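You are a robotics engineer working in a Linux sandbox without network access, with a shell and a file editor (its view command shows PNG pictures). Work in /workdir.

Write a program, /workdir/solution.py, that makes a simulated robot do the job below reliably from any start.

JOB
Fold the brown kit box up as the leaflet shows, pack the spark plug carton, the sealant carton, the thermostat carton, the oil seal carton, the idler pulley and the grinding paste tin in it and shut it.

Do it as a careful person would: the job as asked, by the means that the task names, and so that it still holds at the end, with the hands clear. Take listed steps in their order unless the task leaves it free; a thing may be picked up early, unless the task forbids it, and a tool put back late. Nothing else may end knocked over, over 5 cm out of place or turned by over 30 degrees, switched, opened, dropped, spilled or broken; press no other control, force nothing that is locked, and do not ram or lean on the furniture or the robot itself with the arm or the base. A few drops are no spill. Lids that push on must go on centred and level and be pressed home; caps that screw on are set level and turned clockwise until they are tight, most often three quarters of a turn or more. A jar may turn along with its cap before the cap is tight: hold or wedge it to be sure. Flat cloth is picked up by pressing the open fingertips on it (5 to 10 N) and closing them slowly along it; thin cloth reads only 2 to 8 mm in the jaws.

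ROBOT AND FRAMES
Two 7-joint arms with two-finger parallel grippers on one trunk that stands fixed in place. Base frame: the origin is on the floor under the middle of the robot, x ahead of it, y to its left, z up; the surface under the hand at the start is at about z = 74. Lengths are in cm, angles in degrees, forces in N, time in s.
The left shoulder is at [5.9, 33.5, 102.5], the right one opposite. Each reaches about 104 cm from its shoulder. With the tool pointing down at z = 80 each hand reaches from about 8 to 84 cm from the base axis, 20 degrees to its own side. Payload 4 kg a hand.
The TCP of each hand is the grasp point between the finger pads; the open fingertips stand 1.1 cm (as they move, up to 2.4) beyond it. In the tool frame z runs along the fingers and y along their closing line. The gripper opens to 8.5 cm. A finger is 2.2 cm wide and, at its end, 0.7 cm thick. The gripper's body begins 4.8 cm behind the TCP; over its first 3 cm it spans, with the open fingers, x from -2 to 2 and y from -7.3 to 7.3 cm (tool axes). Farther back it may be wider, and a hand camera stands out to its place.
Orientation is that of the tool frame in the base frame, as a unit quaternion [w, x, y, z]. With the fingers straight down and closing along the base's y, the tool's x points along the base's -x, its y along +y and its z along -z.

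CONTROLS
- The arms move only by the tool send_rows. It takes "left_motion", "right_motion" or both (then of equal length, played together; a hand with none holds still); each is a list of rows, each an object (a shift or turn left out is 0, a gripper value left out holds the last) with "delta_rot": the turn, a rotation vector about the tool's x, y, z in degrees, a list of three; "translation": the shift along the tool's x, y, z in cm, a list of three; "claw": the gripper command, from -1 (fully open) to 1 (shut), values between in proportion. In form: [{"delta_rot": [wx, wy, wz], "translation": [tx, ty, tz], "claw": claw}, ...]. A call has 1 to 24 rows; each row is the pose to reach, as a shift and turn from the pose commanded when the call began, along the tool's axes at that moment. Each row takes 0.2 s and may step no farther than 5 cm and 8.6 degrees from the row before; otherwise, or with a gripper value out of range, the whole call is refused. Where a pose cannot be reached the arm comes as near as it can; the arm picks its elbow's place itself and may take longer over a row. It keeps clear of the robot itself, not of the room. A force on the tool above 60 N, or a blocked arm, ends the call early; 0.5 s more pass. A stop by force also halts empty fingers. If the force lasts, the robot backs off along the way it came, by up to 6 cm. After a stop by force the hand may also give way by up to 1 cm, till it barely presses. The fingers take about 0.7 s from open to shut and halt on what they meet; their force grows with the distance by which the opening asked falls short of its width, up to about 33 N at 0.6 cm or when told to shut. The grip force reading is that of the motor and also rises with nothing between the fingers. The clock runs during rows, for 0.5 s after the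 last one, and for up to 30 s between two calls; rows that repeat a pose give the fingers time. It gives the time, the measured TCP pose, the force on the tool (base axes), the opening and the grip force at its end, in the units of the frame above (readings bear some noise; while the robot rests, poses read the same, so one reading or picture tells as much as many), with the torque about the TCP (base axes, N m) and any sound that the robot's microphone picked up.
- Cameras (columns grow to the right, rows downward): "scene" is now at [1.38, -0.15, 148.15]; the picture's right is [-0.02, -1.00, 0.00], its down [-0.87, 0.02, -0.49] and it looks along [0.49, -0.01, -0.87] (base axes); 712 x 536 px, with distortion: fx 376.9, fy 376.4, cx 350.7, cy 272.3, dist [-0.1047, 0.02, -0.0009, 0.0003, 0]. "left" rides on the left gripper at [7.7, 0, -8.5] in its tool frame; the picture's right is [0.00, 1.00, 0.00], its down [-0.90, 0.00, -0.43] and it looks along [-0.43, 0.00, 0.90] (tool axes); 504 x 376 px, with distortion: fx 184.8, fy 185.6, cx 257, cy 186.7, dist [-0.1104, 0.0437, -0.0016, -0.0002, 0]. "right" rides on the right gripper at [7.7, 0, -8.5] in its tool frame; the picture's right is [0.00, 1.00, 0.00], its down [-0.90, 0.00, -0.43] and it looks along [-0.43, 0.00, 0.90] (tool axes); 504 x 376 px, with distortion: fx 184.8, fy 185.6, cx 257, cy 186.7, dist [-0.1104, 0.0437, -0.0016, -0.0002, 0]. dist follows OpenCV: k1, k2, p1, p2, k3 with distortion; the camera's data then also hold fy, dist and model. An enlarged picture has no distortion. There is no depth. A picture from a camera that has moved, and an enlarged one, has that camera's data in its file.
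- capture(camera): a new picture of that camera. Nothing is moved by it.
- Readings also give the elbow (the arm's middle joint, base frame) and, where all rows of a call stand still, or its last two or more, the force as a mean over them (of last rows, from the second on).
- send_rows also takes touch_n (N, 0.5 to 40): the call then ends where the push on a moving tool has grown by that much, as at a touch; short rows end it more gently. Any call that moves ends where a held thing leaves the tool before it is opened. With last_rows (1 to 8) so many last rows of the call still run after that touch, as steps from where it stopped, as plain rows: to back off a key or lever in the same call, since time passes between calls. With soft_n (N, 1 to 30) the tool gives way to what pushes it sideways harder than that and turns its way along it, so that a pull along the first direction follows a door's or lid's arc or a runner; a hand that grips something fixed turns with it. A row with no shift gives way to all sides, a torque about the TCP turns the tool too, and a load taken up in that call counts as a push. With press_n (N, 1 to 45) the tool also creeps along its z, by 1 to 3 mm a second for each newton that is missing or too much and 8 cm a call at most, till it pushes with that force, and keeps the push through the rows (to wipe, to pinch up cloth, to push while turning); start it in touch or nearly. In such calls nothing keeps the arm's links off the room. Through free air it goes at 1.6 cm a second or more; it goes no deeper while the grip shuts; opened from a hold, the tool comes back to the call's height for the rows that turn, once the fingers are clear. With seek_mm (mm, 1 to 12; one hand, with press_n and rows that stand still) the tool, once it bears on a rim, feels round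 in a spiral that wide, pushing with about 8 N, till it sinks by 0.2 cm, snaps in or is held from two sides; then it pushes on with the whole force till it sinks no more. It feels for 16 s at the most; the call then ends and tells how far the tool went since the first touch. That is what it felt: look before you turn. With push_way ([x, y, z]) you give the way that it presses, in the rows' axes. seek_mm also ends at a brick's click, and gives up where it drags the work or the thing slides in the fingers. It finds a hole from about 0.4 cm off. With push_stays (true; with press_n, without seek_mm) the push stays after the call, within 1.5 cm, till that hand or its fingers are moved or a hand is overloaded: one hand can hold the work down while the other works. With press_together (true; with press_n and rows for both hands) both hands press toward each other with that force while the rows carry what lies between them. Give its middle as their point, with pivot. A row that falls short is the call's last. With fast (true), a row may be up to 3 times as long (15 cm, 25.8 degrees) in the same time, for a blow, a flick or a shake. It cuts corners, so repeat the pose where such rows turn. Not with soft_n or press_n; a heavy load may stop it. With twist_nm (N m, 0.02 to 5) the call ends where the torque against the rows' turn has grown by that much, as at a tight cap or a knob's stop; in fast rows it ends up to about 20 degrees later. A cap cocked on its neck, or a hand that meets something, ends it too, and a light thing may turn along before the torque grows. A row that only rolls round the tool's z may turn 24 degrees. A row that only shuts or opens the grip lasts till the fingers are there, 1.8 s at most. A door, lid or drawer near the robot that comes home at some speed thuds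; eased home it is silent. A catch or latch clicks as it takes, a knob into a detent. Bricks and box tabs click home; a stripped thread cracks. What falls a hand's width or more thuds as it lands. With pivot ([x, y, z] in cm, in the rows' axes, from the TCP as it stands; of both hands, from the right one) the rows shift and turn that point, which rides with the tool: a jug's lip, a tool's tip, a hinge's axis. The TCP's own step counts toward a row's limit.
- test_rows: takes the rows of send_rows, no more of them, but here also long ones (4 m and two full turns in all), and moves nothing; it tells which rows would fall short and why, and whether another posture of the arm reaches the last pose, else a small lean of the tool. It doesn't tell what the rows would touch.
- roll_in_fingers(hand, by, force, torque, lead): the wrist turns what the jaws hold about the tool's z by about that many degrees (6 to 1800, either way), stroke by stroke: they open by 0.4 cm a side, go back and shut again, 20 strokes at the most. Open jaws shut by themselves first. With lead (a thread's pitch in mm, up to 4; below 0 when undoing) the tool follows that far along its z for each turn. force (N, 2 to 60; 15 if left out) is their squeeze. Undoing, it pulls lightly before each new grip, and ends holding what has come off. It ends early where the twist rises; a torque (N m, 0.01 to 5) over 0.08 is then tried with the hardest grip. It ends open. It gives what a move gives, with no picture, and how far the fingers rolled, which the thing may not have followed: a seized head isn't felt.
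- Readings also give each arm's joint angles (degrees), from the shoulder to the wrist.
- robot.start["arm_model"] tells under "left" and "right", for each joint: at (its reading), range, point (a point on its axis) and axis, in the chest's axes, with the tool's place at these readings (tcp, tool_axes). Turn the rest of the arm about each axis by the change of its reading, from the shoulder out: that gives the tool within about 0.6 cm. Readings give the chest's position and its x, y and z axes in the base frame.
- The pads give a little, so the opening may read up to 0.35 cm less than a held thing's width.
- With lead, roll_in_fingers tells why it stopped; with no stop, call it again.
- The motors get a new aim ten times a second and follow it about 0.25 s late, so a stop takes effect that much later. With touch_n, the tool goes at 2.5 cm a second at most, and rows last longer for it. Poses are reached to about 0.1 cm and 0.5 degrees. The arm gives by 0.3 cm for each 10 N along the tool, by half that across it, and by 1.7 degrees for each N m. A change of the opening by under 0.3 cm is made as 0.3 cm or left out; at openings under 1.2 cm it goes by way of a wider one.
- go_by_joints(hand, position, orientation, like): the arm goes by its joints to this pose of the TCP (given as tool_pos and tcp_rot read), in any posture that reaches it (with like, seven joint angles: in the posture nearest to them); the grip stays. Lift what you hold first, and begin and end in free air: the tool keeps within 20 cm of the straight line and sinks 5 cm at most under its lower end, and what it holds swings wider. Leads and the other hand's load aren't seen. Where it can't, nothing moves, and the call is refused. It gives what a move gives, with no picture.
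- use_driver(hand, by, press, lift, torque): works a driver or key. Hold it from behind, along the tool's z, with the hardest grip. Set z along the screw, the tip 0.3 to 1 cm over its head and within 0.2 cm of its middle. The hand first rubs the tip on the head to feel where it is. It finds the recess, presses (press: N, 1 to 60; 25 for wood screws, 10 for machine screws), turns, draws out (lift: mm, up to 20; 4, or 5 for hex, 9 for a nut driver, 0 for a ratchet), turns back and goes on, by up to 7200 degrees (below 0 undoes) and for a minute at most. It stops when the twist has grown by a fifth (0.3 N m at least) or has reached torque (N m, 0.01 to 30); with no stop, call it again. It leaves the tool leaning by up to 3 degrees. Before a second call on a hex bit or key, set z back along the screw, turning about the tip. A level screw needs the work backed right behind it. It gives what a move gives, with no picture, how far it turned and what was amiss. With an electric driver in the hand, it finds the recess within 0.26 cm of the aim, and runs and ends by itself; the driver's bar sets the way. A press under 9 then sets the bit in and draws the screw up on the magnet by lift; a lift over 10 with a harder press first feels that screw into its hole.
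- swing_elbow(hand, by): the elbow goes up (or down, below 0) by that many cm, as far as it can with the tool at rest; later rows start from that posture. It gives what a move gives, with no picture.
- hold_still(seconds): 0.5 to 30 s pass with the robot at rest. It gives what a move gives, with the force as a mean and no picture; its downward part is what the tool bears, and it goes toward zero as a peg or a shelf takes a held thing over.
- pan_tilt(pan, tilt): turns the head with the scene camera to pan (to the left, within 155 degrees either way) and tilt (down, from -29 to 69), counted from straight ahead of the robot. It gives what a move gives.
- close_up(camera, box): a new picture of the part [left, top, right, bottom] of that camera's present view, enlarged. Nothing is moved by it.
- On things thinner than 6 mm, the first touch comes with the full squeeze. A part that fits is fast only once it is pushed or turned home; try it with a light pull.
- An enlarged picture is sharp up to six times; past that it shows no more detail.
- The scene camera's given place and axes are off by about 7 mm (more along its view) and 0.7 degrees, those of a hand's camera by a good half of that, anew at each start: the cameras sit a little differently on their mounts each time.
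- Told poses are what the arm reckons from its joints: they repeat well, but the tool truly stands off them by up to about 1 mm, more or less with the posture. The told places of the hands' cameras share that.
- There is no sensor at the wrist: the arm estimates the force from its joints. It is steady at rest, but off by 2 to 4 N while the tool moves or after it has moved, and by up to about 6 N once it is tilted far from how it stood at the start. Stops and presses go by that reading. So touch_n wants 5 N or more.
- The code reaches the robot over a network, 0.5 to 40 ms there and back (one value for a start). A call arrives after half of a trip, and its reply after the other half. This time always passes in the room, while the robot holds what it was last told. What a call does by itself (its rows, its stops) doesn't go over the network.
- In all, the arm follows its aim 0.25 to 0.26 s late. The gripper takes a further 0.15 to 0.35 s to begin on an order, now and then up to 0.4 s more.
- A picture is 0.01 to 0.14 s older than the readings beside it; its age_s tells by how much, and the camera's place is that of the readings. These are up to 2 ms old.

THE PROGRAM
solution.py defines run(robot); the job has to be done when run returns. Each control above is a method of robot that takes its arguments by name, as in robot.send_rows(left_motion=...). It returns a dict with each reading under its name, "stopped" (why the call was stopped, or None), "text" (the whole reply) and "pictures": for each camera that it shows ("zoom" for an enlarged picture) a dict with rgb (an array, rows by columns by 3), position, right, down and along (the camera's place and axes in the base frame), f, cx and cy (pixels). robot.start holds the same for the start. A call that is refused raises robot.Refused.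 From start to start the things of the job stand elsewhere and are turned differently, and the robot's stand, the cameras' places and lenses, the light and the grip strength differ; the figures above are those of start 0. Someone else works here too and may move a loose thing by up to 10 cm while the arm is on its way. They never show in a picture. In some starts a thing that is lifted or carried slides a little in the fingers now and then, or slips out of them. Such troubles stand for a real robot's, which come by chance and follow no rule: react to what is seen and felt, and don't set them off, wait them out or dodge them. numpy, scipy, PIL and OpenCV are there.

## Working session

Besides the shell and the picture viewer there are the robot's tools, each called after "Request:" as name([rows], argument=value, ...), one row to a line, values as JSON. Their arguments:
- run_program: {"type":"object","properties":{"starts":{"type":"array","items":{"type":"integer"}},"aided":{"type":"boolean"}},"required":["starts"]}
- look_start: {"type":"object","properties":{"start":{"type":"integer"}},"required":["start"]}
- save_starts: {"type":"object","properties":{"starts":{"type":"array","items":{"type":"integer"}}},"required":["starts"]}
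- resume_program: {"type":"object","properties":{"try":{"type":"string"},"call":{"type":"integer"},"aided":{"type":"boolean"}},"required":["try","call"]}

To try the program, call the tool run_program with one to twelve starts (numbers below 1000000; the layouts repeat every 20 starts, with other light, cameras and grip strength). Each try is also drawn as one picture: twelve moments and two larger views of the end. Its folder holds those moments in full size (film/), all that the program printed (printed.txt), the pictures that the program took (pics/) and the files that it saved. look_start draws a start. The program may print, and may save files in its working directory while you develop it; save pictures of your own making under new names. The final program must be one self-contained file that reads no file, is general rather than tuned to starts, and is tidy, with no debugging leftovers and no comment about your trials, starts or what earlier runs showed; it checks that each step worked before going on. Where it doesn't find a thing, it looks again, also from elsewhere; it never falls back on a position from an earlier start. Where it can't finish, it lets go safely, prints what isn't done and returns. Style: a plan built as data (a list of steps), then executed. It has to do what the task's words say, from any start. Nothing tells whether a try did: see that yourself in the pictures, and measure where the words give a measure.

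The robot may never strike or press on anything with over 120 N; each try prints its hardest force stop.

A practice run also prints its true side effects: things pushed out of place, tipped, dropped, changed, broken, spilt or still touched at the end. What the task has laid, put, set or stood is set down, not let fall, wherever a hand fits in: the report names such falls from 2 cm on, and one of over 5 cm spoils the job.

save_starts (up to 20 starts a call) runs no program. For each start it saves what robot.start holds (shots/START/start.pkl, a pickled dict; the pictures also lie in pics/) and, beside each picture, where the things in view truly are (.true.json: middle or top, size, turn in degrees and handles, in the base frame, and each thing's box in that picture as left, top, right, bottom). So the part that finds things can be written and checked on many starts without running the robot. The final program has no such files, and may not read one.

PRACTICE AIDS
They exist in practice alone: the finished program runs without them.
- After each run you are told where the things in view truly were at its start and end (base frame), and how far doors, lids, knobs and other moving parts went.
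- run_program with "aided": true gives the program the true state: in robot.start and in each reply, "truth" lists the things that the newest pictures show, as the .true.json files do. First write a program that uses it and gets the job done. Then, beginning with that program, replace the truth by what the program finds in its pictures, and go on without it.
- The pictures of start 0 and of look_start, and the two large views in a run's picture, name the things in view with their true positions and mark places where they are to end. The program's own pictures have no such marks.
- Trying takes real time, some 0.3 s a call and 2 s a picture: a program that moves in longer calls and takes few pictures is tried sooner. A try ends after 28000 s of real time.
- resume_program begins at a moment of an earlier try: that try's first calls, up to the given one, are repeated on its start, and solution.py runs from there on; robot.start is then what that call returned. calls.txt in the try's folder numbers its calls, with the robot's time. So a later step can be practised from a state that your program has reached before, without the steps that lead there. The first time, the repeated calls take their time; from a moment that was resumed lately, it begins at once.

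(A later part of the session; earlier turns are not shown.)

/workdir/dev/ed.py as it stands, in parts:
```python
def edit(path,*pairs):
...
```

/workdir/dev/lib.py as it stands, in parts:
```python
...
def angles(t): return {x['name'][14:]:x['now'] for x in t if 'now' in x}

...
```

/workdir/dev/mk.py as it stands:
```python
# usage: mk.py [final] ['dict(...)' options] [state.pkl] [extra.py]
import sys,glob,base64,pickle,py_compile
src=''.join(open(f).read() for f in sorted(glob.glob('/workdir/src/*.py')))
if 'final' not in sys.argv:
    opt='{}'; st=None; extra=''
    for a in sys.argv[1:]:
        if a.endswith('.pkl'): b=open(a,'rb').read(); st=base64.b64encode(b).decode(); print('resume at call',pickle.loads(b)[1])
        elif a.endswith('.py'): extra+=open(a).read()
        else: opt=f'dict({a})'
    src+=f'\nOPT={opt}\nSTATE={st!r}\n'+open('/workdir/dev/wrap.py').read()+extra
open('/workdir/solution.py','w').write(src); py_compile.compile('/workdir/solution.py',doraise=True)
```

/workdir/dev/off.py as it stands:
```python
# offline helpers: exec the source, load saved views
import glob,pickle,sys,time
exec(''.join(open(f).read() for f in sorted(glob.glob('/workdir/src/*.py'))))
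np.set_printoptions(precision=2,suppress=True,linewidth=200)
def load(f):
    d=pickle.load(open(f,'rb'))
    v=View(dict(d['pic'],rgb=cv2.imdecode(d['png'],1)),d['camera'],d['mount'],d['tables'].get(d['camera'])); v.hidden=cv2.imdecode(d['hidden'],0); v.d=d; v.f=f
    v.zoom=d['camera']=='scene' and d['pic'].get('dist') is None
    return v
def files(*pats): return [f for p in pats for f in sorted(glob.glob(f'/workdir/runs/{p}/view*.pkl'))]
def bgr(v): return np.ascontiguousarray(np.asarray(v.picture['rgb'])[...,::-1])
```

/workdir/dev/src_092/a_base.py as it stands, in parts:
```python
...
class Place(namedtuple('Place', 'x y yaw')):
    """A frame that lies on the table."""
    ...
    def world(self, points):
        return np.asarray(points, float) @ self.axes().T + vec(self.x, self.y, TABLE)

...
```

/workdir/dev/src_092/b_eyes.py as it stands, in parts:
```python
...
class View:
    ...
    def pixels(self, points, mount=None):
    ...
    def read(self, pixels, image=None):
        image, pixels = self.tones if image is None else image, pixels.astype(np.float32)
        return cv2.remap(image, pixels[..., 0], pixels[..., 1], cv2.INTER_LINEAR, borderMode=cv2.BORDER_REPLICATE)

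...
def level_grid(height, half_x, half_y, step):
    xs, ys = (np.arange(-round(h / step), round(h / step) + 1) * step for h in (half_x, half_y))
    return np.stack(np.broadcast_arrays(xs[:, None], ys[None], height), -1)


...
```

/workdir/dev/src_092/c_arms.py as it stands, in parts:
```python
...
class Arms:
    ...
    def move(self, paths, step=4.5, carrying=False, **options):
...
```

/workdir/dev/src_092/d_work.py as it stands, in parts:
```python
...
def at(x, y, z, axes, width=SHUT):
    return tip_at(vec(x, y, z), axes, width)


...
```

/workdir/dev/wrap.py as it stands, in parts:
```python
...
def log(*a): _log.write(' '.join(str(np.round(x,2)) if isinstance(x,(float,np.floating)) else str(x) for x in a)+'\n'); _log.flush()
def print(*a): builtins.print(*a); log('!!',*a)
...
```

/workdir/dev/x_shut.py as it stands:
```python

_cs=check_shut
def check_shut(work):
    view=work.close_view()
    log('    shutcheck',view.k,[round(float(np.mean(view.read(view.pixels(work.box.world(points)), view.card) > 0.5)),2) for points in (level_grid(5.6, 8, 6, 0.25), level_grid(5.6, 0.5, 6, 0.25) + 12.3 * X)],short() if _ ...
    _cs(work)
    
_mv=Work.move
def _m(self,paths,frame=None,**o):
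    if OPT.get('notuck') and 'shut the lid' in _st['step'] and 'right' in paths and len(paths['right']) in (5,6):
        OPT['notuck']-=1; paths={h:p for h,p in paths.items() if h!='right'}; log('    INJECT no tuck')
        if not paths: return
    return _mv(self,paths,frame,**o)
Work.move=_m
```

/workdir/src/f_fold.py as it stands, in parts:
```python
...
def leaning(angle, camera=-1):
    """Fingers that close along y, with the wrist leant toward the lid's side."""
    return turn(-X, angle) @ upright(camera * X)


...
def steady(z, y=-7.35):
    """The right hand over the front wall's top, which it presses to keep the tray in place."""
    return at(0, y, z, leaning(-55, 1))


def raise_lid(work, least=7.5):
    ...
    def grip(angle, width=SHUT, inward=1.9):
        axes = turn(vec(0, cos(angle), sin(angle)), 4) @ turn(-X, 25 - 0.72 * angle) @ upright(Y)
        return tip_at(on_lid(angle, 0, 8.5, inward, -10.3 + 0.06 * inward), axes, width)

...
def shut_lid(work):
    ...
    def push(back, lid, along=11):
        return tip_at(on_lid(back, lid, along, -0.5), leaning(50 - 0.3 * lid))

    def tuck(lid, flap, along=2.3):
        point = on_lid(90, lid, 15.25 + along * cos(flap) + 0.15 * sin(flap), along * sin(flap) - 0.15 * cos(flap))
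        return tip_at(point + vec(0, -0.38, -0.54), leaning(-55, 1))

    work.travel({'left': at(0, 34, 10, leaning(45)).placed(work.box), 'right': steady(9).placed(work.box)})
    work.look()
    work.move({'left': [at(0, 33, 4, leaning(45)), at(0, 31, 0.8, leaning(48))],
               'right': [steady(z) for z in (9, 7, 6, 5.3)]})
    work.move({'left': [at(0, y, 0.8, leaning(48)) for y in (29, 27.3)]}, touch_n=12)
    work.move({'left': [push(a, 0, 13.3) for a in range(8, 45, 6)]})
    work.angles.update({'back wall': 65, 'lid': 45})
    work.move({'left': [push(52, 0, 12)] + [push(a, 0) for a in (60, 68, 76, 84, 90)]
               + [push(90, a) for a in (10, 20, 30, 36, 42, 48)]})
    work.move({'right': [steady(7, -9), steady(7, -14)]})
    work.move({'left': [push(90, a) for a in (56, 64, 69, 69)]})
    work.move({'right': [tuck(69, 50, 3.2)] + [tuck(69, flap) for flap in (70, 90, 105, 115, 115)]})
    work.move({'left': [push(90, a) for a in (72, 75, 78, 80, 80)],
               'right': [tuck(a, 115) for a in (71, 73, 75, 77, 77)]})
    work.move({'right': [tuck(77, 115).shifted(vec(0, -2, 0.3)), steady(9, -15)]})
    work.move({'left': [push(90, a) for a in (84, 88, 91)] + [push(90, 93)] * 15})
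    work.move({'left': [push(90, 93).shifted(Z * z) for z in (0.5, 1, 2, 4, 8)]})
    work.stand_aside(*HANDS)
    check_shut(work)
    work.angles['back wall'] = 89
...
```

```bash
cd /workdir; head -80 $(ls -d runs/* | tail -1)/log.txt | cut -c1-210
```

```text
#26 see that the lid can be got under call 329 t=669
    330 670s FW=90 wt=84 iw=95 bw=2 flap=64 nwing=90 fwing=92 |l tip[ 0.  34.1 14.5] F[1. 2. 1.] w6.08 |r tip[  0.1 -23.   15.3] F[-1.  0.  0.] w8.50 
    look 1 agree 0.73 moved [ 0.01 -0.01  0.05] err [-0.04  0.05 -0.02]
    hinge 1 back wall true 2.4 seen 2.0 | FW=90 wt=84 iw=95 bw=2 flap=64 nwing=90 fwing=92
    333 676s FW=90 wt=84 iw=95 flap=64 nw=89 nwing=90 fw=89 |l tip[-9.9 21.6  7.2] F[ 0.  1. -2.] w3.01 |r tip[ 0.1 -7.3  9. ] F[-1.  2.  2.] w0.00 
    look 3 agree 0.99 moved [ 0.02  0.01 -0.1 ] err [-0.03  0.05 -0.14]
    335 678s FW=90 wt=84 iw=95 flap=64 nw=89 nwing=94 fw=89 |l tip[-10.2  22.    2.6] F[ 2.  2. -2.] w0.28 |r tip[-0.1 -7.3  5.9] F[-2.  5. 16.] w0.00 
    336 683s FW=90 wt=84 iw=95 lid=-9 flap=64 nw=89 nwing=93 nbe=89 |l tip[-10.3   9.5  14.1] F[ 0.  6. -3.] w0.28 
    337 688s FW=90 wt=84 iw=95 flap=64 nw=89 nbe=88 fw=89 fbe=89 |l tip[-0.2 34.1 22. ] F[ 1.  1. -2.] w0.00 
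    338 692s FW=90 wt=84 iw=95 bw=21 flap=64 nwing=91 fwing=92 |l tip[-0.1 34.1 14. ] F[-1.  2. -2.] w0.00 |r tip[ -0.  -23.   13.9] F[ 0.  0. -1.] w0.00 
    look 4 agree 0.63 moved [-0.14 -0.09  1.27] err [-0.07 -0.04  0.1 ]
    hinge 4 back wall true 20.6 seen 20.0 | FW=90 wt=84 iw=95 flap=64 nwing=91 nfe=90 fwing=92
    joint margin (5, 'l6') force 17.57
#27 shut the lid call 340 t=692
    341 698s FW=90 wt=84 iw=95 flap=64 nw=89 nfe=90 fw=89 |l tip[ 0. 34. 10.] F[ 2.  1. -2.] w0.00 |r tip[-0.1 -7.4  8.9] F[0. 3. 1.] w0.00 
    look 6 agree 0.96 moved [-0.    0.06  0.01] err [-0.08  0.02  0.03]
    343 699s FW=90 wt=84 iw=95 flap=64 nw=89 nfe=90 fw=89 |l tip[-0.1 30.9  0.8] F[ 1.  1. -3.] w0.00 |r tip[-0.  -7.3  5.9] F[-1.  3. 12.] w0.00 
    344 701s FW=90 wt=84 iw=95 flap=64 nwing=91 nfe=90 fwing=92 |l tip[-0.1 27.3  0.8] F[ 1.  2. -2.] w0.00 
    345 704s FW=90 wt=84 iw=95 lid=2 flap=64 nwing=91 nfe=90 fwing=92 |l tip[-0.1 21.9 12.7] F[ 1.  1. -3.] w0.00 
    346 707s FW=90 wt=84 iw=95 lid=45 flap=64 nwing=91 nfe=90 fwing=92 |l tip[-0.1  0.4 13.3] F[-2.  1. -3.] w0.00 
    347 708s FW=90 wt=84 iw=95 lid=44 flap=64 nwing=91 nfe=90 fwing=92 |r tip[ -0.  -14.    7.1] F[-1.  3.  1.] w0.00 
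    348 709s FW=90 wt=84 iw=95 lid=66 flap=64 nwing=91 nfe=90 fwing=92 |l tip[-0.  -1.9  9.9] F[-1.  1. -0.] w0.00 
    INJECT no tuck
    INJECT no tuck
    349 711s FW=90 wt=84 iw=95 bw=90 lid=77 flap=64 nwing=91 fwing=92 |l tip[-0.1 -2.5  8. ] F[1. 0. 0.] w0.00 
    350 712s FW=90 wt=84 iw=95 bw=90 lid=78 flap=64 nwing=91 fwing=92 |r tip[  0.  -14.9   9.1] F[-0.  2.  2.] w0.00 
    351 716s FW=90 wt=84 iw=95 bw=90 lid=87 flap=24 nwing=91 nfe=90 |l tip[-0.  -2.8  6.1] F[-4.  6. 11.] w0.00 
    352 718s FW=90 wt=84 iw=95 lid=63 flap=46 nwing=90 nfe=90 fwing=92 |l tip[-0.  -2.8 13.5] F[ 1.  0. -2.] w0.00 
    353 722s FW=90 wt=84 iw=95 lid=49 flap=48 nwing=90 nfe=90 fwing=91 |l tip[-0.  16.6 24.3] F[-0.  2. -1.] w0.00 |r tip[  0.1 -19.1  11.5] F[-1.  2.  0.] w0.00 
    354 725s FW=90 wt=84 iw=95 bw=50 lid=49 flap=48 nwing=90 nfe=90 |l tip[-0. 34. 14.] F[ 0.  3. -1.] w0.00 |r tip[  0.1 -23.   14.1] F[-1. -2. -0.] w0.00 
    shutcheck 7 [0.43, 0.18] FW=90 wt=84 iw=95 bw=50 lid=49 flap=48 nwing=90 fwing=91
!! shut the lid: the lid stands open
    358 728s FW=90 wt=84 iw=95 bw=50 lid=49 flap=48 nwing=90 fwing=91 |l tip[-0. 34. 14.] F[ 0.  3. -1.] w0.00 
    359 730s FW=90 wt=84 iw=95 bw=50 lid=49 flap=48 nwing=90 fwing=91 |r tip[  0.1 -23.   14.1] F[-1. -2. -0.] w0.00 
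    360 731s FW=90 wt=84 iw=95 bw=50 lid=49 flap=48 nwing=90 fwing=91 |l tip[ 0. 34. 14.] F[ 0.  3. -2.] w0.00 |r tip[ -0. -23.  14.] F[-1. -1. -0.] w0.00 
    361 736s FW=90 wt=84 iw=95 lid=49 flap=48 nw=89 nbe=88 fw=89 |l tip[-0.1 34.  10. ] F[ 1.  1. -2.] w0.00 |r tip[-0.  -7.3  9. ] F[-0.  2.  2.] w0.00 
    look 9 agree 0.74 moved [ 0.02 -0.08 -0.15] err [-0.06  0.04 -0.11]
    363 737s FW=90 wt=84 iw=95 bw=50 nw=89 nbe=88 fw=89 fbe=88 |l tip[ 0.  31.   0.8] F[ 0.  1. -2.] w0.00 |r tip[-0.  -7.4  5.9] F[-1.  2. 13.] w0.00 
    364 739s FW=90 wt=84 iw=95 bw=50 nw=89 nbe=88 fw=89 fbe=88 |l tip[ 0.  27.3  0.9] F[ 3.  0. -2.] w0.00 
    365 742s FW=90 wt=84 iw=95 bw=50 lid=49 flap=48 nw=89 fw=89 |l tip[ 0.  21.9 12.7] F[-0.  1. -3.] w0.00 
    366 745s FW=91 wt=84 iw=95 lid=59 flap=48 nw=89 nwing=90 fwing=90 |l tip[ 1.   2.1 15.3] F[-3. 39. 36.] w0.00 
    367 746s FW=90 wt=84 iw=96 bw=64 lid=58 flap=48 nwing=89 fwing=90 |r tip[  0.  -14.1   7. ] F[0. 2. 3.] w0.00 
    368 747s FW=90 wt=84 iw=96 bw=65 lid=58 flap=48 nwing=89 fwing=90 |l tip[ 0.3 -1.8 10. ] F[0. 4. 2.] w0.00 
    369 749s FW=90 wt=84 iw=96 bw=63 lid=54 flap=70 nwing=89 fwing=90 |r tip[ 0.2 -6.8  8.2] F[ 3. -4.  1.] w0.00 
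    370 751s bw=27 lid=83 flap=84 nwing=89 nbe=88 fw=89 fwing=90 fbe=89 |l tip[ 0.4 -2.1  8.2] F[0. 9. 8.] w0.00 |r tip[ 0.1 -6.9  6.2] F[ 1. -0.  2.] w0.00 
    371 752s FW=90 wt=84 iw=96 bw=51 lid=56 nwing=89 nbe=88 fbe=89 |r tip[  0. -15.   9.] F[0. 3. 2.] w0.00 
    372 756s FW=90 wt=84 iw=96 bw=61 lid=58 flap=59 nbe=88 fbe=89 |l tip[ 0.2 -2.8  5.4] F[2. 4. 3.] w0.00 
    373 758s FW=90 wt=84 iw=96 lid=50 flap=59 nwing=89 fw=89 fwing=90 |l tip[ 0.1 -2.9 13.3] F[-1.  2. -1.] w0.00 
    374 761s FW=90 wt=84 iw=96 lid=50 flap=59 nw=89 fw=89 fwing=90 |l tip[ 0.  16.5 24.1] F[-0.  1. -2.] w0.00 |r tip[  0.  -19.1  11.3] F[-1.  1.  2.] w0.00 
    375 764s FW=90 wt=84 iw=96 lid=50 flap=59 nw=89 fw=89 fwing=90 |l tip[-0. 34. 14.] F[0. 2. 0.] w0.00 |r tip[  0. -23.  14.] F[-2.  1.  1.] w0.00 
    shutcheck 10 [0.35, 0.13] FW=90 wt=84 iw=96 lid=50 flap=59 nfe=90 fw=89 fwing=90
!! shut the lid: the lid stands open
    379 767s FW=90 wt=84 iw=96 lid=50 flap=59 nfe=90 fw=89 fwing=90 |l tip[-0. 34. 14.] F[ 0.  3. -0.] w0.00 
    380 769s FW=90 wt=84 iw=96 lid=50 flap=59 nfe=90 fw=89 fwing=90 |r tip[  0. -23.  14.] F[-2.  1.  1.] w0.00 
    381 770s FW=90 wt=84 iw=96 lid=50 flap=59 nfe=90 fw=89 fwing=90 |l tip[ 0.1 34.  14. ] F[-0.  3.  0.] w0.00 |r tip[  0.  -23.   14.1] F[-1.  0.  1.] w0.00 
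    382 775s wt=84 bw=51 lid=50 flap=59 nwing=89 nbe=88 fwing=90 fbe=89 |l tip[-0. 34. 10.] F[ 1. -0. -2.] w0.00 |r tip[-0.1 -7.4  8.9] F[-0.  3.  3.] w0.00 
    look 14 agree 0.77 moved [ -0.62 -13.66  -8.64] err [-0.08 -0.02 -0.37]
    386 777s FW=90 wt=84 iw=96 lid=50 nw=89 nbe=88 fw=89 fbe=89 |l tip[-0.1 31.   0.8] F[ 0.  1. -1.] w0.00 |r tip[ 0.1 -7.4  5.9] F[-4.  0. 13.] w0.00 
    387 779s FW=90 wt=84 iw=96 bw=51 nw=89 nbe=88 fw=89 fbe=89 |l tip[-0.1 27.2  0.9] F[ 1.  1. -1.] w0.00 
    388 781s FW=90 wt=84 iw=96 bw=51 lid=50 flap=59 nw=89 fw=89 |l tip[-0.  21.9 12.8] F[ 1. -1. -3.] w0.00 
    389 784s FW=91 wt=84 iw=96 lid=58 flap=59 nwing=88 fw=89 fwing=89 |l tip[ 0.9  1.8 15.9] F[-2. 28. 29.] w0.00 
    390 785s FW=90 wt=83 iw=96 bw=66 lid=57 flap=59 nwing=88 fwing=88 |r tip[  0. -14.   7.] F[-1.  3.  1.] w0.00 
    391 787s FW=90 wt=83 iw=96 bw=67 lid=57 flap=59 nwing=88 fwing=88 |l tip[ 0.1 -1.8 10.6] F[-2.  5.  5.] w0.00 
    392 789s FW=90 wt=83 iw=96 bw=64 lid=56 flap=81 nwing=88 fwing=88 |r tip[ 0.2 -6.9  8.1] F[ 0. -5.  1.] w0.00 
    393 790s FW=90 wt=83 iw=96 bw=64 lid=58 flap=105 nwing=88 fw=89 fwing=88 |l tip[ 0.4 -2.  10.4] F[-6. 19. 25.] w0.00 |r tip[ 0.2 -7.1  6. ] F[ 3. -5. -2.] w0.00 
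    394 791s FW=90 wt=83 iw=96 bw=64 lid=58 flap=60 nwing=88 nbe=89 |r tip[  0. -15.   9.] F[-2.  3.  2.] w0.00 
    395 796s FW=90 wt=83 iw=96 bw=64 lid=58 flap=60 nbe=90 fbe=90 |l tip[-0.  -2.8  5.9] F[-1.  3.  1.] w0.00 
    396 797s FW=90 wt=83 iw=96 lid=51 flap=60 nwing=88 fw=89 fwing=88 |l tip[-0.1 -2.8 13.6] F[-1.  1. -3.] w0.00 
    397 800s FW=90 wt=83 iw=96 lid=51 flap=60 nw=89 fw=89 fwing=88 |l tip[ 0.  16.6 24.4] F[ 0.  1. -0.] w0.00 |r tip[  0.  -19.   11.4] F[-1.  1.  0.] w0.00 
    398 803s FW=90 wt=83 iw=96 lid=51 flap=60 nw=89 fw=89 fwing=88 |l tip[-0. 34. 14.] F[ 1.  4. -3.] w0.00 |r tip[  0.  -23.   14.1] F[-2.  0.  0.] w0.00 
    shutcheck 15 [0.4, 0.19] FW=90 wt=83 iw=96 lid=51 flap=60 nfe=90 fw=89 fwing=88
!! shut the lid: the lid stands open
    402 806s FW=90 wt=83 iw=96 lid=51 flap=60 nw=89 fw=89 fwing=88 |l tip[-0. 34. 14.] F[ 1.  4. -3.] w0.00 
    403 808s FW=90 wt=83 iw=96 lid=51 flap=60 nw=89 fw=89 fwing=88 |r tip[  0. -23.  14.] F[-2.  0.  0.] w0.00 
    404 809s FW=90 wt=83 iw=96 lid=51 flap=60 nw=89 fw=89 fwing=88 |l tip[-0.  34.  14.1] F[-0.  2. -2.] w0.00 |r tip[ -0.  -22.9  14. ] F[-1. -1.  0.] w0.00 
    405 814s wt=83 bw=51 lid=51 flap=60 nwing=88 nbe=88 fwing=88 fbe=89 |l tip[ 0.1 34.  10. ] F[-1.  1. -2.] w0.00 |r tip[-0.1 -7.4  9. ] F[-1.  3.  1.] w0.00 
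    look 19 agree 0.76 moved [ -2.37 -12.91  -6.61] err [-0.15 -0.03  0.02]
    409 816s FW=90 wt=83 iw=96 lid=51 nw=89 nbe=88 fw=89 fbe=89 |l tip[-0.1 31.   0.8] F[ 1.  0. -2.] w0.00 |r tip[ 0.  -7.4  5.9] F[-4.  2. 14.] w0.00 
    410 818s FW=90 wt=83 iw=96 bw=51 nw=89 nbe=88 fw=89 fbe=89 |l tip[-0.1 27.3  0.8] F[ 2.  1. -2.] w0.00 
    411 820s FW=90 wt=83 iw=96 bw=51 lid=51 flap=60 nw=89 fw=89 |l tip[-0.1 22.  12.9] F[ 1. -1. -2.] w0.00 
```

```bash
cd /workdir; cat > /tmp/e1.py <<'EOF'
import sys; sys.path.insert(0,'/workdir/dev')
from ed import edit
edit('src/f_fold.py',
('25 - 0.72 * angle','25 - 0.62 * angle'),
(('''    work.move({'left': [at(0, y, 0.8, leaning(48)) for y in (29, 27.3)]}, touch_n=12)''','''    work.move({'right': [steady(7, -9), steady(7, -14)]})'''),
'''    if work.angles.get('lid'):
        # Once its own hinge is creased the lid is pushed at its root, or the wings would jam on the ears.
        work.move({'left': [push(a, 45, 0.8) for a in range(36, 93, 8)] + [push(92, 50, d) for d in (0.8, 3, 7, 11)]})
    else:
        work.move({'left': [at(0, y, 0.8, leaning(48)) for y in (29, 27.3)]}, touch_n=12)
        work.move({'left': [push(a, 0, 13.3) for a in range(8, 45, 6)]})
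        work.move({'left': [push(52, 0, 12)] + [push(a, 0) for a in (60, 68, 76, 84, 90)]
                   + [push(90, a) for a in (10, 20, 30, 36, 42, 48)]})
    work.angles.update({'back wall': 50, 'lid': 49})
'''))
EOF
python3 /tmp/e1.py
python3 dev/mk.py "save=1,verbose=['shut','got under'],notuck=2" runs/096_start313/state26.pkl dev/x_shut.py
```

```text
resume at call 329
```

Request:
resume_program(try="096_start313", call=329, aided=true)

```text
start 313: the program ran to its end; ended at 868 s after 106 calls; force stops 0; side effects: none; picture: runs/100_start313/film.png
truly, at the start (base frame, cm): brown kit box middle [54.2, -9.8, 74.1], turned -16.0 degrees; spark plug carton middle [33.9, 20.4, 75.2], turned 150.0 degrees; brown kit box inside top [54.3, -9.6, 74.3], turned -16.0 degrees; sealant carton middle [70.5, 26.9, 75.1], turned -173.0 degrees; thermostat carton middle [46.5, -51.8, 75.4], turned -62.0 degrees; oil seal carton middle [46.7, -33.0, 74.9], turned -148.0 degrees; idler pulley middle [60.9, -54.7, 75.2], turned -82.0 degrees; grinding paste tin middle [47.0, 29.8, 75.2], turned 78.0 degrees; brown kit box left back ear middle [44.3, 4.2, 74.1], turned to 0.0 degrees (shut 90.0, open 0.0); brown kit box left lid wing middle [48.2, 14.2, 74.1], turned to 0.0 degrees (shut 90.0, open 0.0); brown kit box inner wall middle [49.7, -25.9, 74.1], turned to -0.0 degrees (shut 90.0, open 0.0); brown kit box left side middle [41.4, -6.2, 74.1], turned to 0.0 degrees (shut 90.0, open 0.0); brown kit box back wall middle [57.1, 0.7, 74.1], turned to -0.0 degrees (shut 90.0, open 0.0); brown kit box wall top middle [50.5, -23.1, 74.1], turned to -0.0 degrees (shut 90.0, open 0.0); brown kit box lid middle [59.9, 10.6, 74.1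], turned to 0.0 degrees (shut 90.0, open 0.0); brown kit box front wall middle [51.3, -20.2, 74.1], turned to -0.0 degrees (shut 90.0, open 0.0)
truly, at the end (base frame, cm): brown kit box middle [54.7, -7.7, 74.1], turned 3.0 degrees; brown kit box wall top middle [55.1, -15.5, 79.5], turned to 83.1 degrees (shut 90.0, open 0.0); brown kit box front wall middle [55.1, -15.9, 76.8], turned to 89.5 degrees (shut 90.0, open 0.0); brown kit box inner wall middle [55.1, -15.2, 76.9], turned to 96.2 degrees (shut 90.0, open 0.0); brown kit box lid flap middle [55.0, -14.7, 77.0], turned to 86.5 degrees (shut 90.0, open 0.0); brown kit box left front ear middle [47.4, -15.9, 76.8], turned to 89.6 degrees (shut 90.0, open 0.0); brown kit box lid middle [54.6, -7.0, 79.3], turned to 93.1 degrees (shut 90.0, open 0.0); brown kit box back wall middle [54.2, 0.6, 76.8], turned to 87.6 degrees (shut 90.0, open 0.0); brown kit box left lid wing middle [44.4, -7.8, 77.3], turned to 89.5 degrees (shut 90.0, open 0.0); brown kit box left side middle [44.0, -8.3, 76.8], turned to 89.4 degrees (shut 90.0, open 0.0); brown kit box right lid wing middle [64.8, -6.7, 77.3], turned to 90.3 degrees (shut 90.0, open 0.0); brown kit box right side middle [65.3, -7.1, 76.8], turned to 89.4 degrees (shut 90.0, open 0.0); brown kit box left back ear middle [46.5, -0.3, 76.8], turned to 89.5 degrees (shut 90.0, open 0.0); leaflet middle [84.6, -15.3, 87.3], turned -91.0 degrees
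truly, parts that move: brown kit box left back ear turns from 90 (shut) to 0 (open) degrees: 0 at the start, 0 to 89.5 on the way, 89.5 at the end; brown kit box left lid wing turns from 90 (shut) to 0 (open) degrees: 0 at the start, 0 to 93.8 on the way, 89.5 at the end; brown kit box inner wall turns from 90 (shut) to 0 (open) degrees: -0 at the start, -0 to 96.2 on the way, 96.2 at the end; brown kit box left side turns from 90 (shut) to 0 (open) degrees: 0 at the start, 0 to 89.4 on the way, 89.4 at the end; brown kit box back wall turns from 90 (shut) to 0 (open) degrees: -0 at the start, -0 to 90.5 on the way, 87.6 at the end; brown kit box wall top turns from 90 (shut) to 0 (open) degrees: -0 at the start, -0 to 84.1 on the way, 83.1 at the end; brown kit box lid turns from 90 (shut) to 0 (open) degrees: 0 at the start, -9.6 to 93.1 on the way, 93.1 at the end; brown kit box front wall turns from 90 (shut) to 0 (open) degrees: -0 at the start, -0 to 90.1 on the way, 89.5 at the end
shut the lid: the lid stands open
shut the lid: the lid stands open
shut the lid: the lid stands open
shut the lid: the lid stands open
```

```bash
cd /workdir; head -62 $(ls -d runs/* | tail -1)/log.txt | tail -n +9 | cut -c1-190
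```

```text
    337 687s FW=90 wt=84 iw=95 flap=64 nw=89 nbe=88 fw=89 fbe=89 |l tip[-0.1 34.1 22. ] F[ 1.  2. -2.] w0.00 
    338 692s FW=90 wt=84 iw=95 bw=20 flap=64 nwing=91 fwing=92 |l tip[-0.1 34.1 13.9] F[ 1.  1. -2.] w0.00 |r tip[ -0.  -22.9  13.9] F[-0.  1. -1.] w0.00 
    look 4 agree 0.64 moved [-0.13 -0.1   1.36] err [-0.07  0.04  0.18]
    hinge 4 back wall true 20.4 seen 18.5 | FW=90 wt=84 iw=95 flap=64 nwing=91 nfe=90 fwing=92
#27 shut the lid call 340 t=692
    341 697s FW=90 wt=84 iw=95 flap=64 nw=89 nfe=90 fw=89 |l tip[ 0.1 34.  10. ] F[ 1.  0. -1.] w0.00 |r tip[-0.1 -7.4  9. ] F[0. 3. 2.] w0.00 
    look 6 agree 0.96 moved [ 0.02  0.02 -0.35] err [-0.05  0.07 -0.24]
    343 699s FW=90 wt=84 iw=95 flap=64 nw=89 nfe=90 fw=89 |l tip[-0.  31.   0.8] F[ 1.  2. -3.] w0.00 |r tip[ 0.  -7.3  5.9] F[-1.  3. 12.] w0.00 
    344 701s FW=90 wt=84 iw=95 flap=64 nwing=91 nfe=90 fwing=92 |l tip[-0.  27.3  0.9] F[ 2.  2. -3.] w0.00 
    345 703s FW=90 wt=84 iw=95 lid=2 flap=64 nwing=91 nfe=90 fwing=92 |l tip[-0.1 21.9 12.8] F[ 0.  1. -2.] w0.00 
    346 707s FW=90 wt=84 iw=95 lid=46 flap=64 nwing=91 nfe=90 fwing=92 |l tip[-0.1  0.3 13.1] F[ 1.  1. -1.] w0.00 
    347 708s FW=90 wt=84 iw=95 lid=46 flap=64 nwing=91 nfe=90 fwing=92 |r tip[ -0.  -13.9   7.1] F[-2.  3.  2.] w0.00 
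    348 709s FW=90 wt=84 iw=95 lid=67 flap=64 nwing=91 nfe=90 fwing=92 |l tip[-0.1 -1.9  9.7] F[ 1.  1. -1.] w0.00 
    INJECT no tuck
    INJECT no tuck
    349 711s FW=90 wt=84 iw=95 bw=90 lid=78 flap=64 nwing=91 fwing=92 |l tip[-0.1 -2.6  7.8] F[-0.  1.  0.] w0.00 
    350 712s FW=90 wt=84 iw=95 bw=90 lid=78 flap=64 nwing=91 fwing=92 |r tip[  0.1 -15.    9.1] F[-1.  3.  2.] w0.00 
    351 716s FW=90 wt=84 iw=95 bw=90 lid=88 flap=12 nwing=91 nfe=90 |l tip[-0.1 -2.8  5.9] F[-5.  6. 11.] w0.00 
    352 718s FW=90 wt=84 iw=95 lid=63 flap=35 nwing=90 nfe=90 fwing=92 |l tip[-0.1 -2.8 13.3] F[ 1.  2. -3.] w0.00 
    353 722s FW=90 wt=84 iw=95 lid=50 flap=37 nwing=90 nfe=90 fwing=91 |l tip[-0.1 16.5 25. ] F[-1.  1. -2.] w0.00 |r tip[  0.1 -19.1  11.4] F[-2.  1.  0.] w0.00 
    354 726s FW=90 wt=84 iw=95 bw=50 lid=50 flap=37 nfe=90 fwing=91 |l tip[ 0.  34.1 14.1] F[ 1.  0. -1.] w0.00 |r tip[  0. -23.  14.] F[-1. -1. -0.] w0.00 
    shutcheck 7 [0.41, 0.14] FW=90 wt=84 iw=95 bw=50 lid=50 flap=37 nfe=90 fwing=91
!! shut the lid: the lid stands open
    358 729s FW=90 wt=84 iw=95 bw=50 lid=50 flap=37 nwing=90 fwing=91 |l tip[-0.  34.  14.1] F[ 1.  1. -1.] w0.00 
    359 730s FW=90 wt=84 iw=95 bw=50 lid=50 flap=37 nwing=90 fwing=91 |r tip[  0. -23.  14.] F[-1. -1. -0.] w0.00 
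    360 731s FW=90 wt=84 iw=95 bw=50 lid=50 flap=37 nwing=90 fwing=91 |l tip[-0.  34.  14.1] F[ 1.  1. -1.] w0.00 |r tip[ -0.1 -23.   14. ] F[-1. -1.  0.] w0.00 
    361 736s FW=90 wt=84 iw=95 lid=50 flap=37 nw=89 nwing=90 fw=89 |l tip[ 0. 34. 10.] F[ 1.  2. -2.] w0.00 |r tip[ 0.1 -7.3  9. ] F[-0.  3.  1.] w0.00 
    look 9 agree 0.85 moved [-0.   -0.02  0.28] err [-0.05  0.05  0.04]
    363 738s FW=90 wt=84 iw=95 nw=89 nfe=90 nbe=88 fw=89 fbe=88 |l tip[-0.  30.9  0.8] F[-1.  1. -2.] w0.00 |r tip[-0.  -7.3  5.9] F[-2.  2. 12.] w0.00 
    364 742s FW=90 wt=84 iw=95 lid=60 flap=37 nwing=90 nfe=90 fwing=91 |l tip[ 0.1 -0.4 12.6] F[-1.  1. -1.] w0.00 
    365 743s FW=90 wt=84 iw=95 lid=60 flap=37 nwing=90 nfe=90 fwing=91 |r tip[  0.  -14.    7.1] F[1. 3. 1.] w0.00 
    366 745s FW=90 wt=84 iw=95 lid=72 flap=37 nwing=90 nfe=90 fwing=91 |l tip[-0. -2. 10.] F[1. 2. 1.] w0.00 
    367 747s FW=90 wt=84 iw=95 lid=64 flap=88 nwing=90 nfe=90 fwing=91 |r tip[ 0.2 -7.2  7.4] F[  2.  -8. -10.] w0.00 
    368 749s FW=90 wt=84 iw=95 lid=70 flap=97 nwing=90 nfe=90 fwing=91 |l tip[ 0.2 -2.7  9.5] F[-3. 10. 21.] w0.00 |r tip[ 0.1 -7.2  5.9] F[ 0. -5.  2.] w0.00 
    369 750s FW=90 wt=84 iw=95 lid=81 flap=36 nwing=90 nfe=90 fwing=91 |r tip[  0.1 -15.    9. ] F[-1.  3.  2.] w0.00 
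    370 754s FW=90 wt=84 iw=95 lid=88 flap=19 nwing=90 nfe=90 fwing=91 |l tip[ 0.  -3.2  6.1] F[-1.  2.  6.] w0.00 
    371 756s FW=90 wt=84 iw=95 lid=63 flap=36 nwing=90 nfe=90 fwing=91 |l tip[-0.  -2.9 13.6] F[-0.  2. -2.] w0.00 
    372 759s FW=90 wt=84 iw=95 lid=52 flap=37 nwing=90 nfe=90 fwing=91 |l tip[ 0.  16.5 25.1] F[ 1.  2. -0.] w0.00 |r tip[  0.  -19.1  11.4] F[-1.  1.  1.] w0.00 
    373 762s FW=90 wt=84 iw=95 bw=50 lid=52 flap=37 nwing=90 nfe=90 |l tip[-0.1 34.  13.9] F[-1.  3. -0.] w0.00 |r tip[  0.1 -23.   14. ] F[-0. -0.  2.] w0.00 
    shutcheck 10 [0.45, 0.2] FW=90 wt=84 iw=95 bw=50 lid=52 flap=37 nwing=90 nfe=90
!! shut the lid: the lid stands open
    377 765s FW=90 wt=84 iw=95 bw=50 lid=52 flap=37 nwing=90 nfe=90 |l tip[-0.1 33.9 13.9] F[-1.  3. -0.] w0.00 
    378 766s FW=90 wt=84 iw=95 bw=50 lid=52 flap=37 nwing=90 nfe=90 |r tip[  0.1 -23.   14. ] F[-0. -0.  2.] w0.00 
    379 768s FW=90 wt=84 iw=95 bw=50 lid=52 flap=37 nwing=90 nfe=90 |l tip[ 0.  33.9 14. ] F[-1.  3. -0.] w0.00 |r tip[ -0. -23.  14.] F[-0. -1.  1.] w0.00 
    380 772s FW=90 wt=84 iw=95 lid=52 flap=37 nw=89 nfe=90 fw=89 |l tip[ 0.  34.1 10. ] F[-0.  3. -2.] w0.00 |r tip[ 0.1 -7.3  9.1] F[-0.  4.  2.] w0.00 
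    look 12 agree 0.87 moved [0.11 0.18 0.01] err [-0.04  0.02  0.05]
    382 774s FW=90 wt=84 iw=95 nw=89 nfe=90 nbe=88 fw=89 fbe=88 |l tip[-0.1 31.   0.8] F[ 2.  2. -1.] w0.00 |r tip[-0.1 -7.4  5.9] F[-3.  2. 14.] w0.00 
    383 778s FW=90 wt=84 iw=95 lid=60 flap=37 nwing=90 nfe=90 fwing=91 |l tip[-0.  -0.4 12.8] F[ 2.  1. -4.] w0.00 
    384 779s FW=90 wt=84 iw=95 lid=60 flap=37 nwing=90 nfe=90 fwing=91 |r tip[ -0.1 -14.    7. ] F[0. 3. 2.] w0.00 
    385 780s FW=90 wt=84 iw=95 lid=72 flap=37 nwing=90 nfe=90 fwing=91 |l tip[ 0.  -1.9 10. ] F[-1.  1. -1.] w0.00 
    386 782s FW=90 wt=84 iw=95 lid=62 flap=92 nwing=90 nfe=90 fwing=91 |r tip[ 0.1 -7.   7.3] F[  2.  -7. -11.] w0.00 
    387 784s FW=90 wt=84 iw=95 lid=69 flap=99 nwing=90 nfe=90 fwing=91 |l tip[ 0.2 -2.5  9.5] F[-4. 10. 22.] w0.00 |r tip[ 0.  -7.   5.9] F[-0. -3.  1.] w0.00 
    388 785s FW=90 wt=84 iw=95 lid=82 flap=37 nwing=90 nfe=90 fwing=90 |r tip[ -0.  -14.9   9. ] F[-0.  3.  2.] w0.00 
    389 789s FW=90 wt=84 iw=95 lid=87 flap=20 nwing=90 nfe=90 fwing=90 |l tip[ 0.  -3.1  6.1] F[-2.  2.  8.] w0.00 
```

```bash
cd /workdir; cat > /tmp/e1.py <<'EOF'
import sys; sys.path.insert(0,'/workdir/dev')
from ed import edit
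edit('src/f_fold.py',
("    work.move({'right': [steady(7, -9), steady(7, -14)]})\n","    work.move({'right': [steady(7, -9), steady(7, -14), steady(11.5, -14)]})\n"),
("[tuck(69, 50, 3.2)] + [tuck(69, flap) for flap in (70, 90, 105, 115, 115)]})","[tuck(69, 20, 3), tuck(69, 50, 3)] + [tuck(69, a) for a in (70, 90, 105, 115, 115)]})"))
EOF
python3 /tmp/e1.py; sed -i 's/in (5,6)/in (5,7)/' dev/x_shut.py
python3 dev/mk.py "save=1,verbose=['shut','got under'],notuck=2" runs/096_start313/state26.pkl dev/x_shut.py
```

```text
resume at call 329
```

Request:
resume_program(try="096_start313", call=329, aided=true)

```text
start 313: the program ran to its end; ended at 764 s after 49 calls; force stops 0; side effects: none; picture: runs/101_start313/film.png
truly, at the start (base frame, cm): brown kit box middle [54.2, -9.8, 74.1], turned -16.0 degrees; spark plug carton middle [33.9, 20.4, 75.2], turned 150.0 degrees; brown kit box inside top [54.3, -9.6, 74.3], turned -16.0 degrees; sealant carton middle [70.5, 26.9, 75.1], turned -173.0 degrees; thermostat carton middle [46.5, -51.8, 75.4], turned -62.0 degrees; oil seal carton middle [46.7, -33.0, 74.9], turned -148.0 degrees; idler pulley middle [60.9, -54.7, 75.2], turned -82.0 degrees; grinding paste tin middle [47.0, 29.8, 75.2], turned 78.0 degrees; brown kit box left back ear middle [44.3, 4.2, 74.1], turned to 0.0 degrees (shut 90.0, open 0.0); brown kit box left lid wing middle [48.2, 14.2, 74.1], turned to 0.0 degrees (shut 90.0, open 0.0); brown kit box inner wall middle [49.7, -25.9, 74.1], turned to -0.0 degrees (shut 90.0, open 0.0); brown kit box left side middle [41.4, -6.2, 74.1], turned to 0.0 degrees (shut 90.0, open 0.0); brown kit box back wall middle [57.1, 0.7, 74.1], turned to -0.0 degrees (shut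 90.0, open 0.0); brown kit box wall top middle [50.5, -23.1, 74.1], turned to -0.0 degrees (shut 90.0, open 0.0); brown kit box lid middle [59.9, 10.6, 74.1], turned to 0.0 degrees (shut 90.0, open 0.0); brown kit box front wall middle [51.3, -20.2, 74.1], turned to -0.0 degrees (shut 90.0, open 0.0)
truly, at the end (base frame, cm): brown kit box middle [54.2, -8.6, 74.1], turned 2.0 degrees; brown kit box wall top middle [54.5, -16.4, 79.5], turned to 83.7 degrees (shut 90.0, open 0.0); brown kit box front wall middle [54.6, -16.7, 76.8], turned to 89.5 degrees (shut 90.0, open 0.0); brown kit box inner wall middle [54.5, -16.0, 76.9], turned to 95.5 degrees (shut 90.0, open 0.0); brown kit box lid flap middle [54.5, -15.6, 76.8], turned to 85.9 degrees (shut 90.0, open 0.0); brown kit box left front ear middle [46.8, -16.7, 76.8], turned to 89.6 degrees (shut 90.0, open 0.0); brown kit box lid middle [54.2, -7.9, 79.2], turned to 93.9 degrees (shut 90.0, open 0.0); brown kit box left side middle [43.5, -9.0, 76.8], turned to 89.5 degrees (shut 90.0, open 0.0); brown kit box left lid wing middle [44.0, -8.6, 77.2], turned to 89.2 degrees (shut 90.0, open 0.0); brown kit box right side middle [64.9, -8.1, 76.8], turned to 89.5 degrees (shut 90.0, open 0.0); brown kit box right lid wing middle [64.4, -7.7, 77.2], turned to 90.0 degrees (shut 90.0, open 0.0); brown kit box back wall middle [53.9, -0.3, 76.8], turned to 87.7 degrees (shut 90.0, open 0.0); brown kit box left back ear middle [46.1, -1.1, 76.8], turned to 89.6 degrees (shut 90.0, open 0.0); leaflet middle [84.6, -15.3, 87.3], turned -91.0 degrees
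truly, parts that move: brown kit box left back ear turns from 90 (shut) to 0 (open) degrees: 0 at the start, 0 to 89.6 on the way, 89.6 at the end; brown kit box left lid wing turns from 90 (shut) to 0 (open) degrees: 0 at the start, 0 to 93.5 on the way, 89.2 at the end; brown kit box inner wall turns from 90 (shut) to 0 (open) degrees: -0 at the start, -0 to 95.5 on the way, 95.5 at the end; brown kit box left side turns from 90 (shut) to 0 (open) degrees: 0 at the start, 0 to 89.5 on the way, 89.5 at the end; brown kit box back wall turns from 90 (shut) to 0 (open) degrees: -0 at the start, -0 to 90.5 on the way, 87.7 at the end; brown kit box wall top turns from 90 (shut) to 0 (open) degrees: -0 at the start, -0 to 84.1 on the way, 83.7 at the end; brown kit box lid turns from 90 (shut) to 0 (open) degrees: 0 at the start, -9.4 to 93.9 on the way, 93.9 at the end; brown kit box front wall turns from 90 (shut) to 0 (open) degrees: -0 at the start, -0 to 90.2 on the way, 89.5 at the end
shut the lid: the lid stands open
```

```bash
cd /workdir; head -62 $(ls -d runs/* | tail -1)/log.txt | tail -n +28 | cut -c1-190
```

```text
    353 722s FW=90 wt=84 iw=95 lid=49 flap=45 nwing=90 nfe=90 fwing=91 |l tip[ 0.1 16.6 25.1] F[ 2.  1. -1.] w0.00 |r tip[ -0.1 -19.2  11.4] F[-1.  1.  0.] w0.00 
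    354 725s FW=90 wt=84 iw=95 bw=50 lid=49 flap=45 nfe=90 fwing=91 |l tip[ 0.  34.  13.9] F[-0.  3. -2.] w0.00 |r tip[ -0.1 -23.   14. ] F[-1. -1. -0.] w0.00 
    shutcheck 7 [0.42, 0.16] FW=90 wt=84 iw=95 bw=50 lid=49 flap=45 nfe=90 fwing=91
!! shut the lid: the lid stands open
    358 728s FW=90 wt=84 iw=95 bw=50 lid=49 flap=45 nfe=90 fwing=91 |l tip[ 0. 34. 14.] F[-0.  3. -2.] w0.00 
    359 730s FW=90 wt=84 iw=95 bw=50 lid=49 flap=45 nfe=90 fwing=91 |r tip[ -0.1 -23.   14. ] F[-1. -1. -0.] w0.00 
    360 731s FW=90 wt=84 iw=95 bw=50 lid=49 flap=45 nfe=90 fwing=91 |l tip[-0. 34. 14.] F[ 1.  3. -3.] w0.00 |r tip[  0.  -22.9  13.9] F[-2. -2.  0.] w0.00 
    361 736s FW=90 wt=84 iw=95 lid=49 flap=45 nw=89 nfe=90 fw=89 |l tip[ 0.1 34.  10. ] F[-0. -0. -3.] w0.00 |r tip[ 0.  -7.4  9. ] F[-0.  2.  1.] w0.00 
    look 9 agree 0.80 moved [-0.01 -0.04  0.14] err [-0.07  0.02  0.11]
    363 737s FW=90 wt=84 iw=95 nw=89 nfe=90 nbe=88 fw=89 fbe=88 |l tip[-0.  30.9  0.8] F[-1.  1. -2.] w0.00 |r tip[-0.1 -7.3  5.9] F[-1.  2. 13.] w0.00 
    364 742s FW=90 wt=84 iw=95 lid=60 flap=45 nwing=90 nfe=90 fwing=91 |l tip[-0.1 -0.3 12.6] F[-1.  3. -1.] w0.00 
    365 743s FW=90 wt=84 iw=95 bw=82 lid=60 flap=45 nwing=90 fwing=91 |r tip[ -0.1 -14.   11.5] F[0. 3. 2.] w0.00 
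    366 745s FW=90 wt=84 iw=95 bw=85 lid=72 flap=45 nwing=90 fwing=91 |l tip[-0.1 -1.9  9.9] F[ 2.  2. -1.] w0.00 
    367 748s FW=90 wt=84 iw=95 lid=72 flap=98 nwing=90 nfe=90 fwing=91 |r tip[-0.1 -6.6  8. ] F[-1. -1.  3.] w0.00 
    368 749s FW=90 wt=84 iw=95 lid=81 flap=99 nwing=89 nfe=90 fwing=90 |l tip[-0.1 -2.6  8. ] F[-0.  3.  2.] w0.00 |r tip[-0.1 -6.9  6.1] F[-2. -0.  2.] w0.00 
    369 750s FW=90 wt=84 iw=95 bw=87 lid=82 flap=93 nwing=89 fwing=90 |r tip[ -0.1 -15.1   9. ] F[0. 4. 2.] w0.00 
    370 754s FW=90 wt=84 iw=96 bw=88 lid=94 flap=86 nwing=89 nfe=90 |l tip[-0.1 -2.8  5.4] F[ 0.  4. -1.] w0.00 
    371 756s FW=90 wt=84 iw=96 bw=88 lid=94 flap=86 nwing=89 nfe=90 |l tip[-0.1 -2.8 13.4] F[-1.  2. -2.] w0.00 
    372 759s FW=90 wt=84 iw=96 lid=94 flap=86 nw=90 nwing=89 nfe=90 |l tip[-0.1 16.5 25.1] F[-1.  1. -1.] w0.00 |r tip[ -0.1 -19.1  11.4] F[-1.  0.  1.] w0.00 
    373 762s FW=90 wt=84 iw=96 lid=94 flap=86 nw=90 nwing=89 nfe=90 |l tip[-0.1 34.  14. ] F[-0.  3. -1.] w0.00 |r tip[ -0.1 -23.   14.1] F[-0.  1.  1.] w0.00 
    shutcheck 10 [1.0, 0.0] FW=90 wt=84 iw=96 lid=94 flap=86 nw=90 nwing=89 fw=90
    376 764s FW=90 wt=84 iw=96 lid=94 flap=86 nw=90 nwing=89 fw=90 |l tip[ 0. 34. 14.] F[-1.  1. -2.] w0.00 |r tip[  0.1 -23.   14. ] F[-0.  1.  1.] w0.00 
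    look 12 agree 0.84 moved [-0.01  0.14  0.35] err [-0.07  0.17  0.48]
    hinge 12 lid true 93.9 seen 90.5 | FW=90 wt=84 iw=96 lid=94 flap=86 nw=90 nwing=89 nfe=90
END 763.5 FW=90 wt=84 iw=96 lid=94 flap=86 nw=90 nwing=89 nfe=90
```

```bash
cd /workdir; cat > /tmp/c.py <<'EOF'
exec(open('/workdir/dev/off.py').read())
import os
out=[]
for d in sorted(glob.glob('/workdir/runs/0[6-9]*')):
    fs=sorted(glob.glob(d+'/view*.pkl'))
    if not fs or 'END' not in open(d+'/log.txt').read()[-300:]: continue
    for f in fs[::-1][:3]:
        v=load(f)
        if v.zoom and 'shut' in v.d['step'] and v.d['angles'].get('lid',0)>80:
            B=Place(*v.d['box'])
            r=[round(float(np.mean(v.read(v.pixels(B.world(p)), v.card) > 0.5)),2) for p in (level_grid(5.6, 8, 6, 0.25), level_grid(5.6, 0.5, 6, 0.25) + 12.3 * X)]
            out.append((os.path.basename(d),r,round(v.d['tangles'].get('lid',-1)))); break
print(len(out)); print([o for o in out if o[1][0]<0.98 or o[1][1]>0.01])
EOF
python3 /tmp/c.py
```

```text
90
[('096_start313', [0.32, 0.0], 57), ('096_start314', [0.3, 0.0], 56), ('096_start315', [0.37, 0.0], 45)]
```

```bash
cd /workdir; cp -r src dev/src_101; python3 dev/mk.py "save=1,slip={'gri':[21],'sea':[24]}"
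```

```text
(no output)
```

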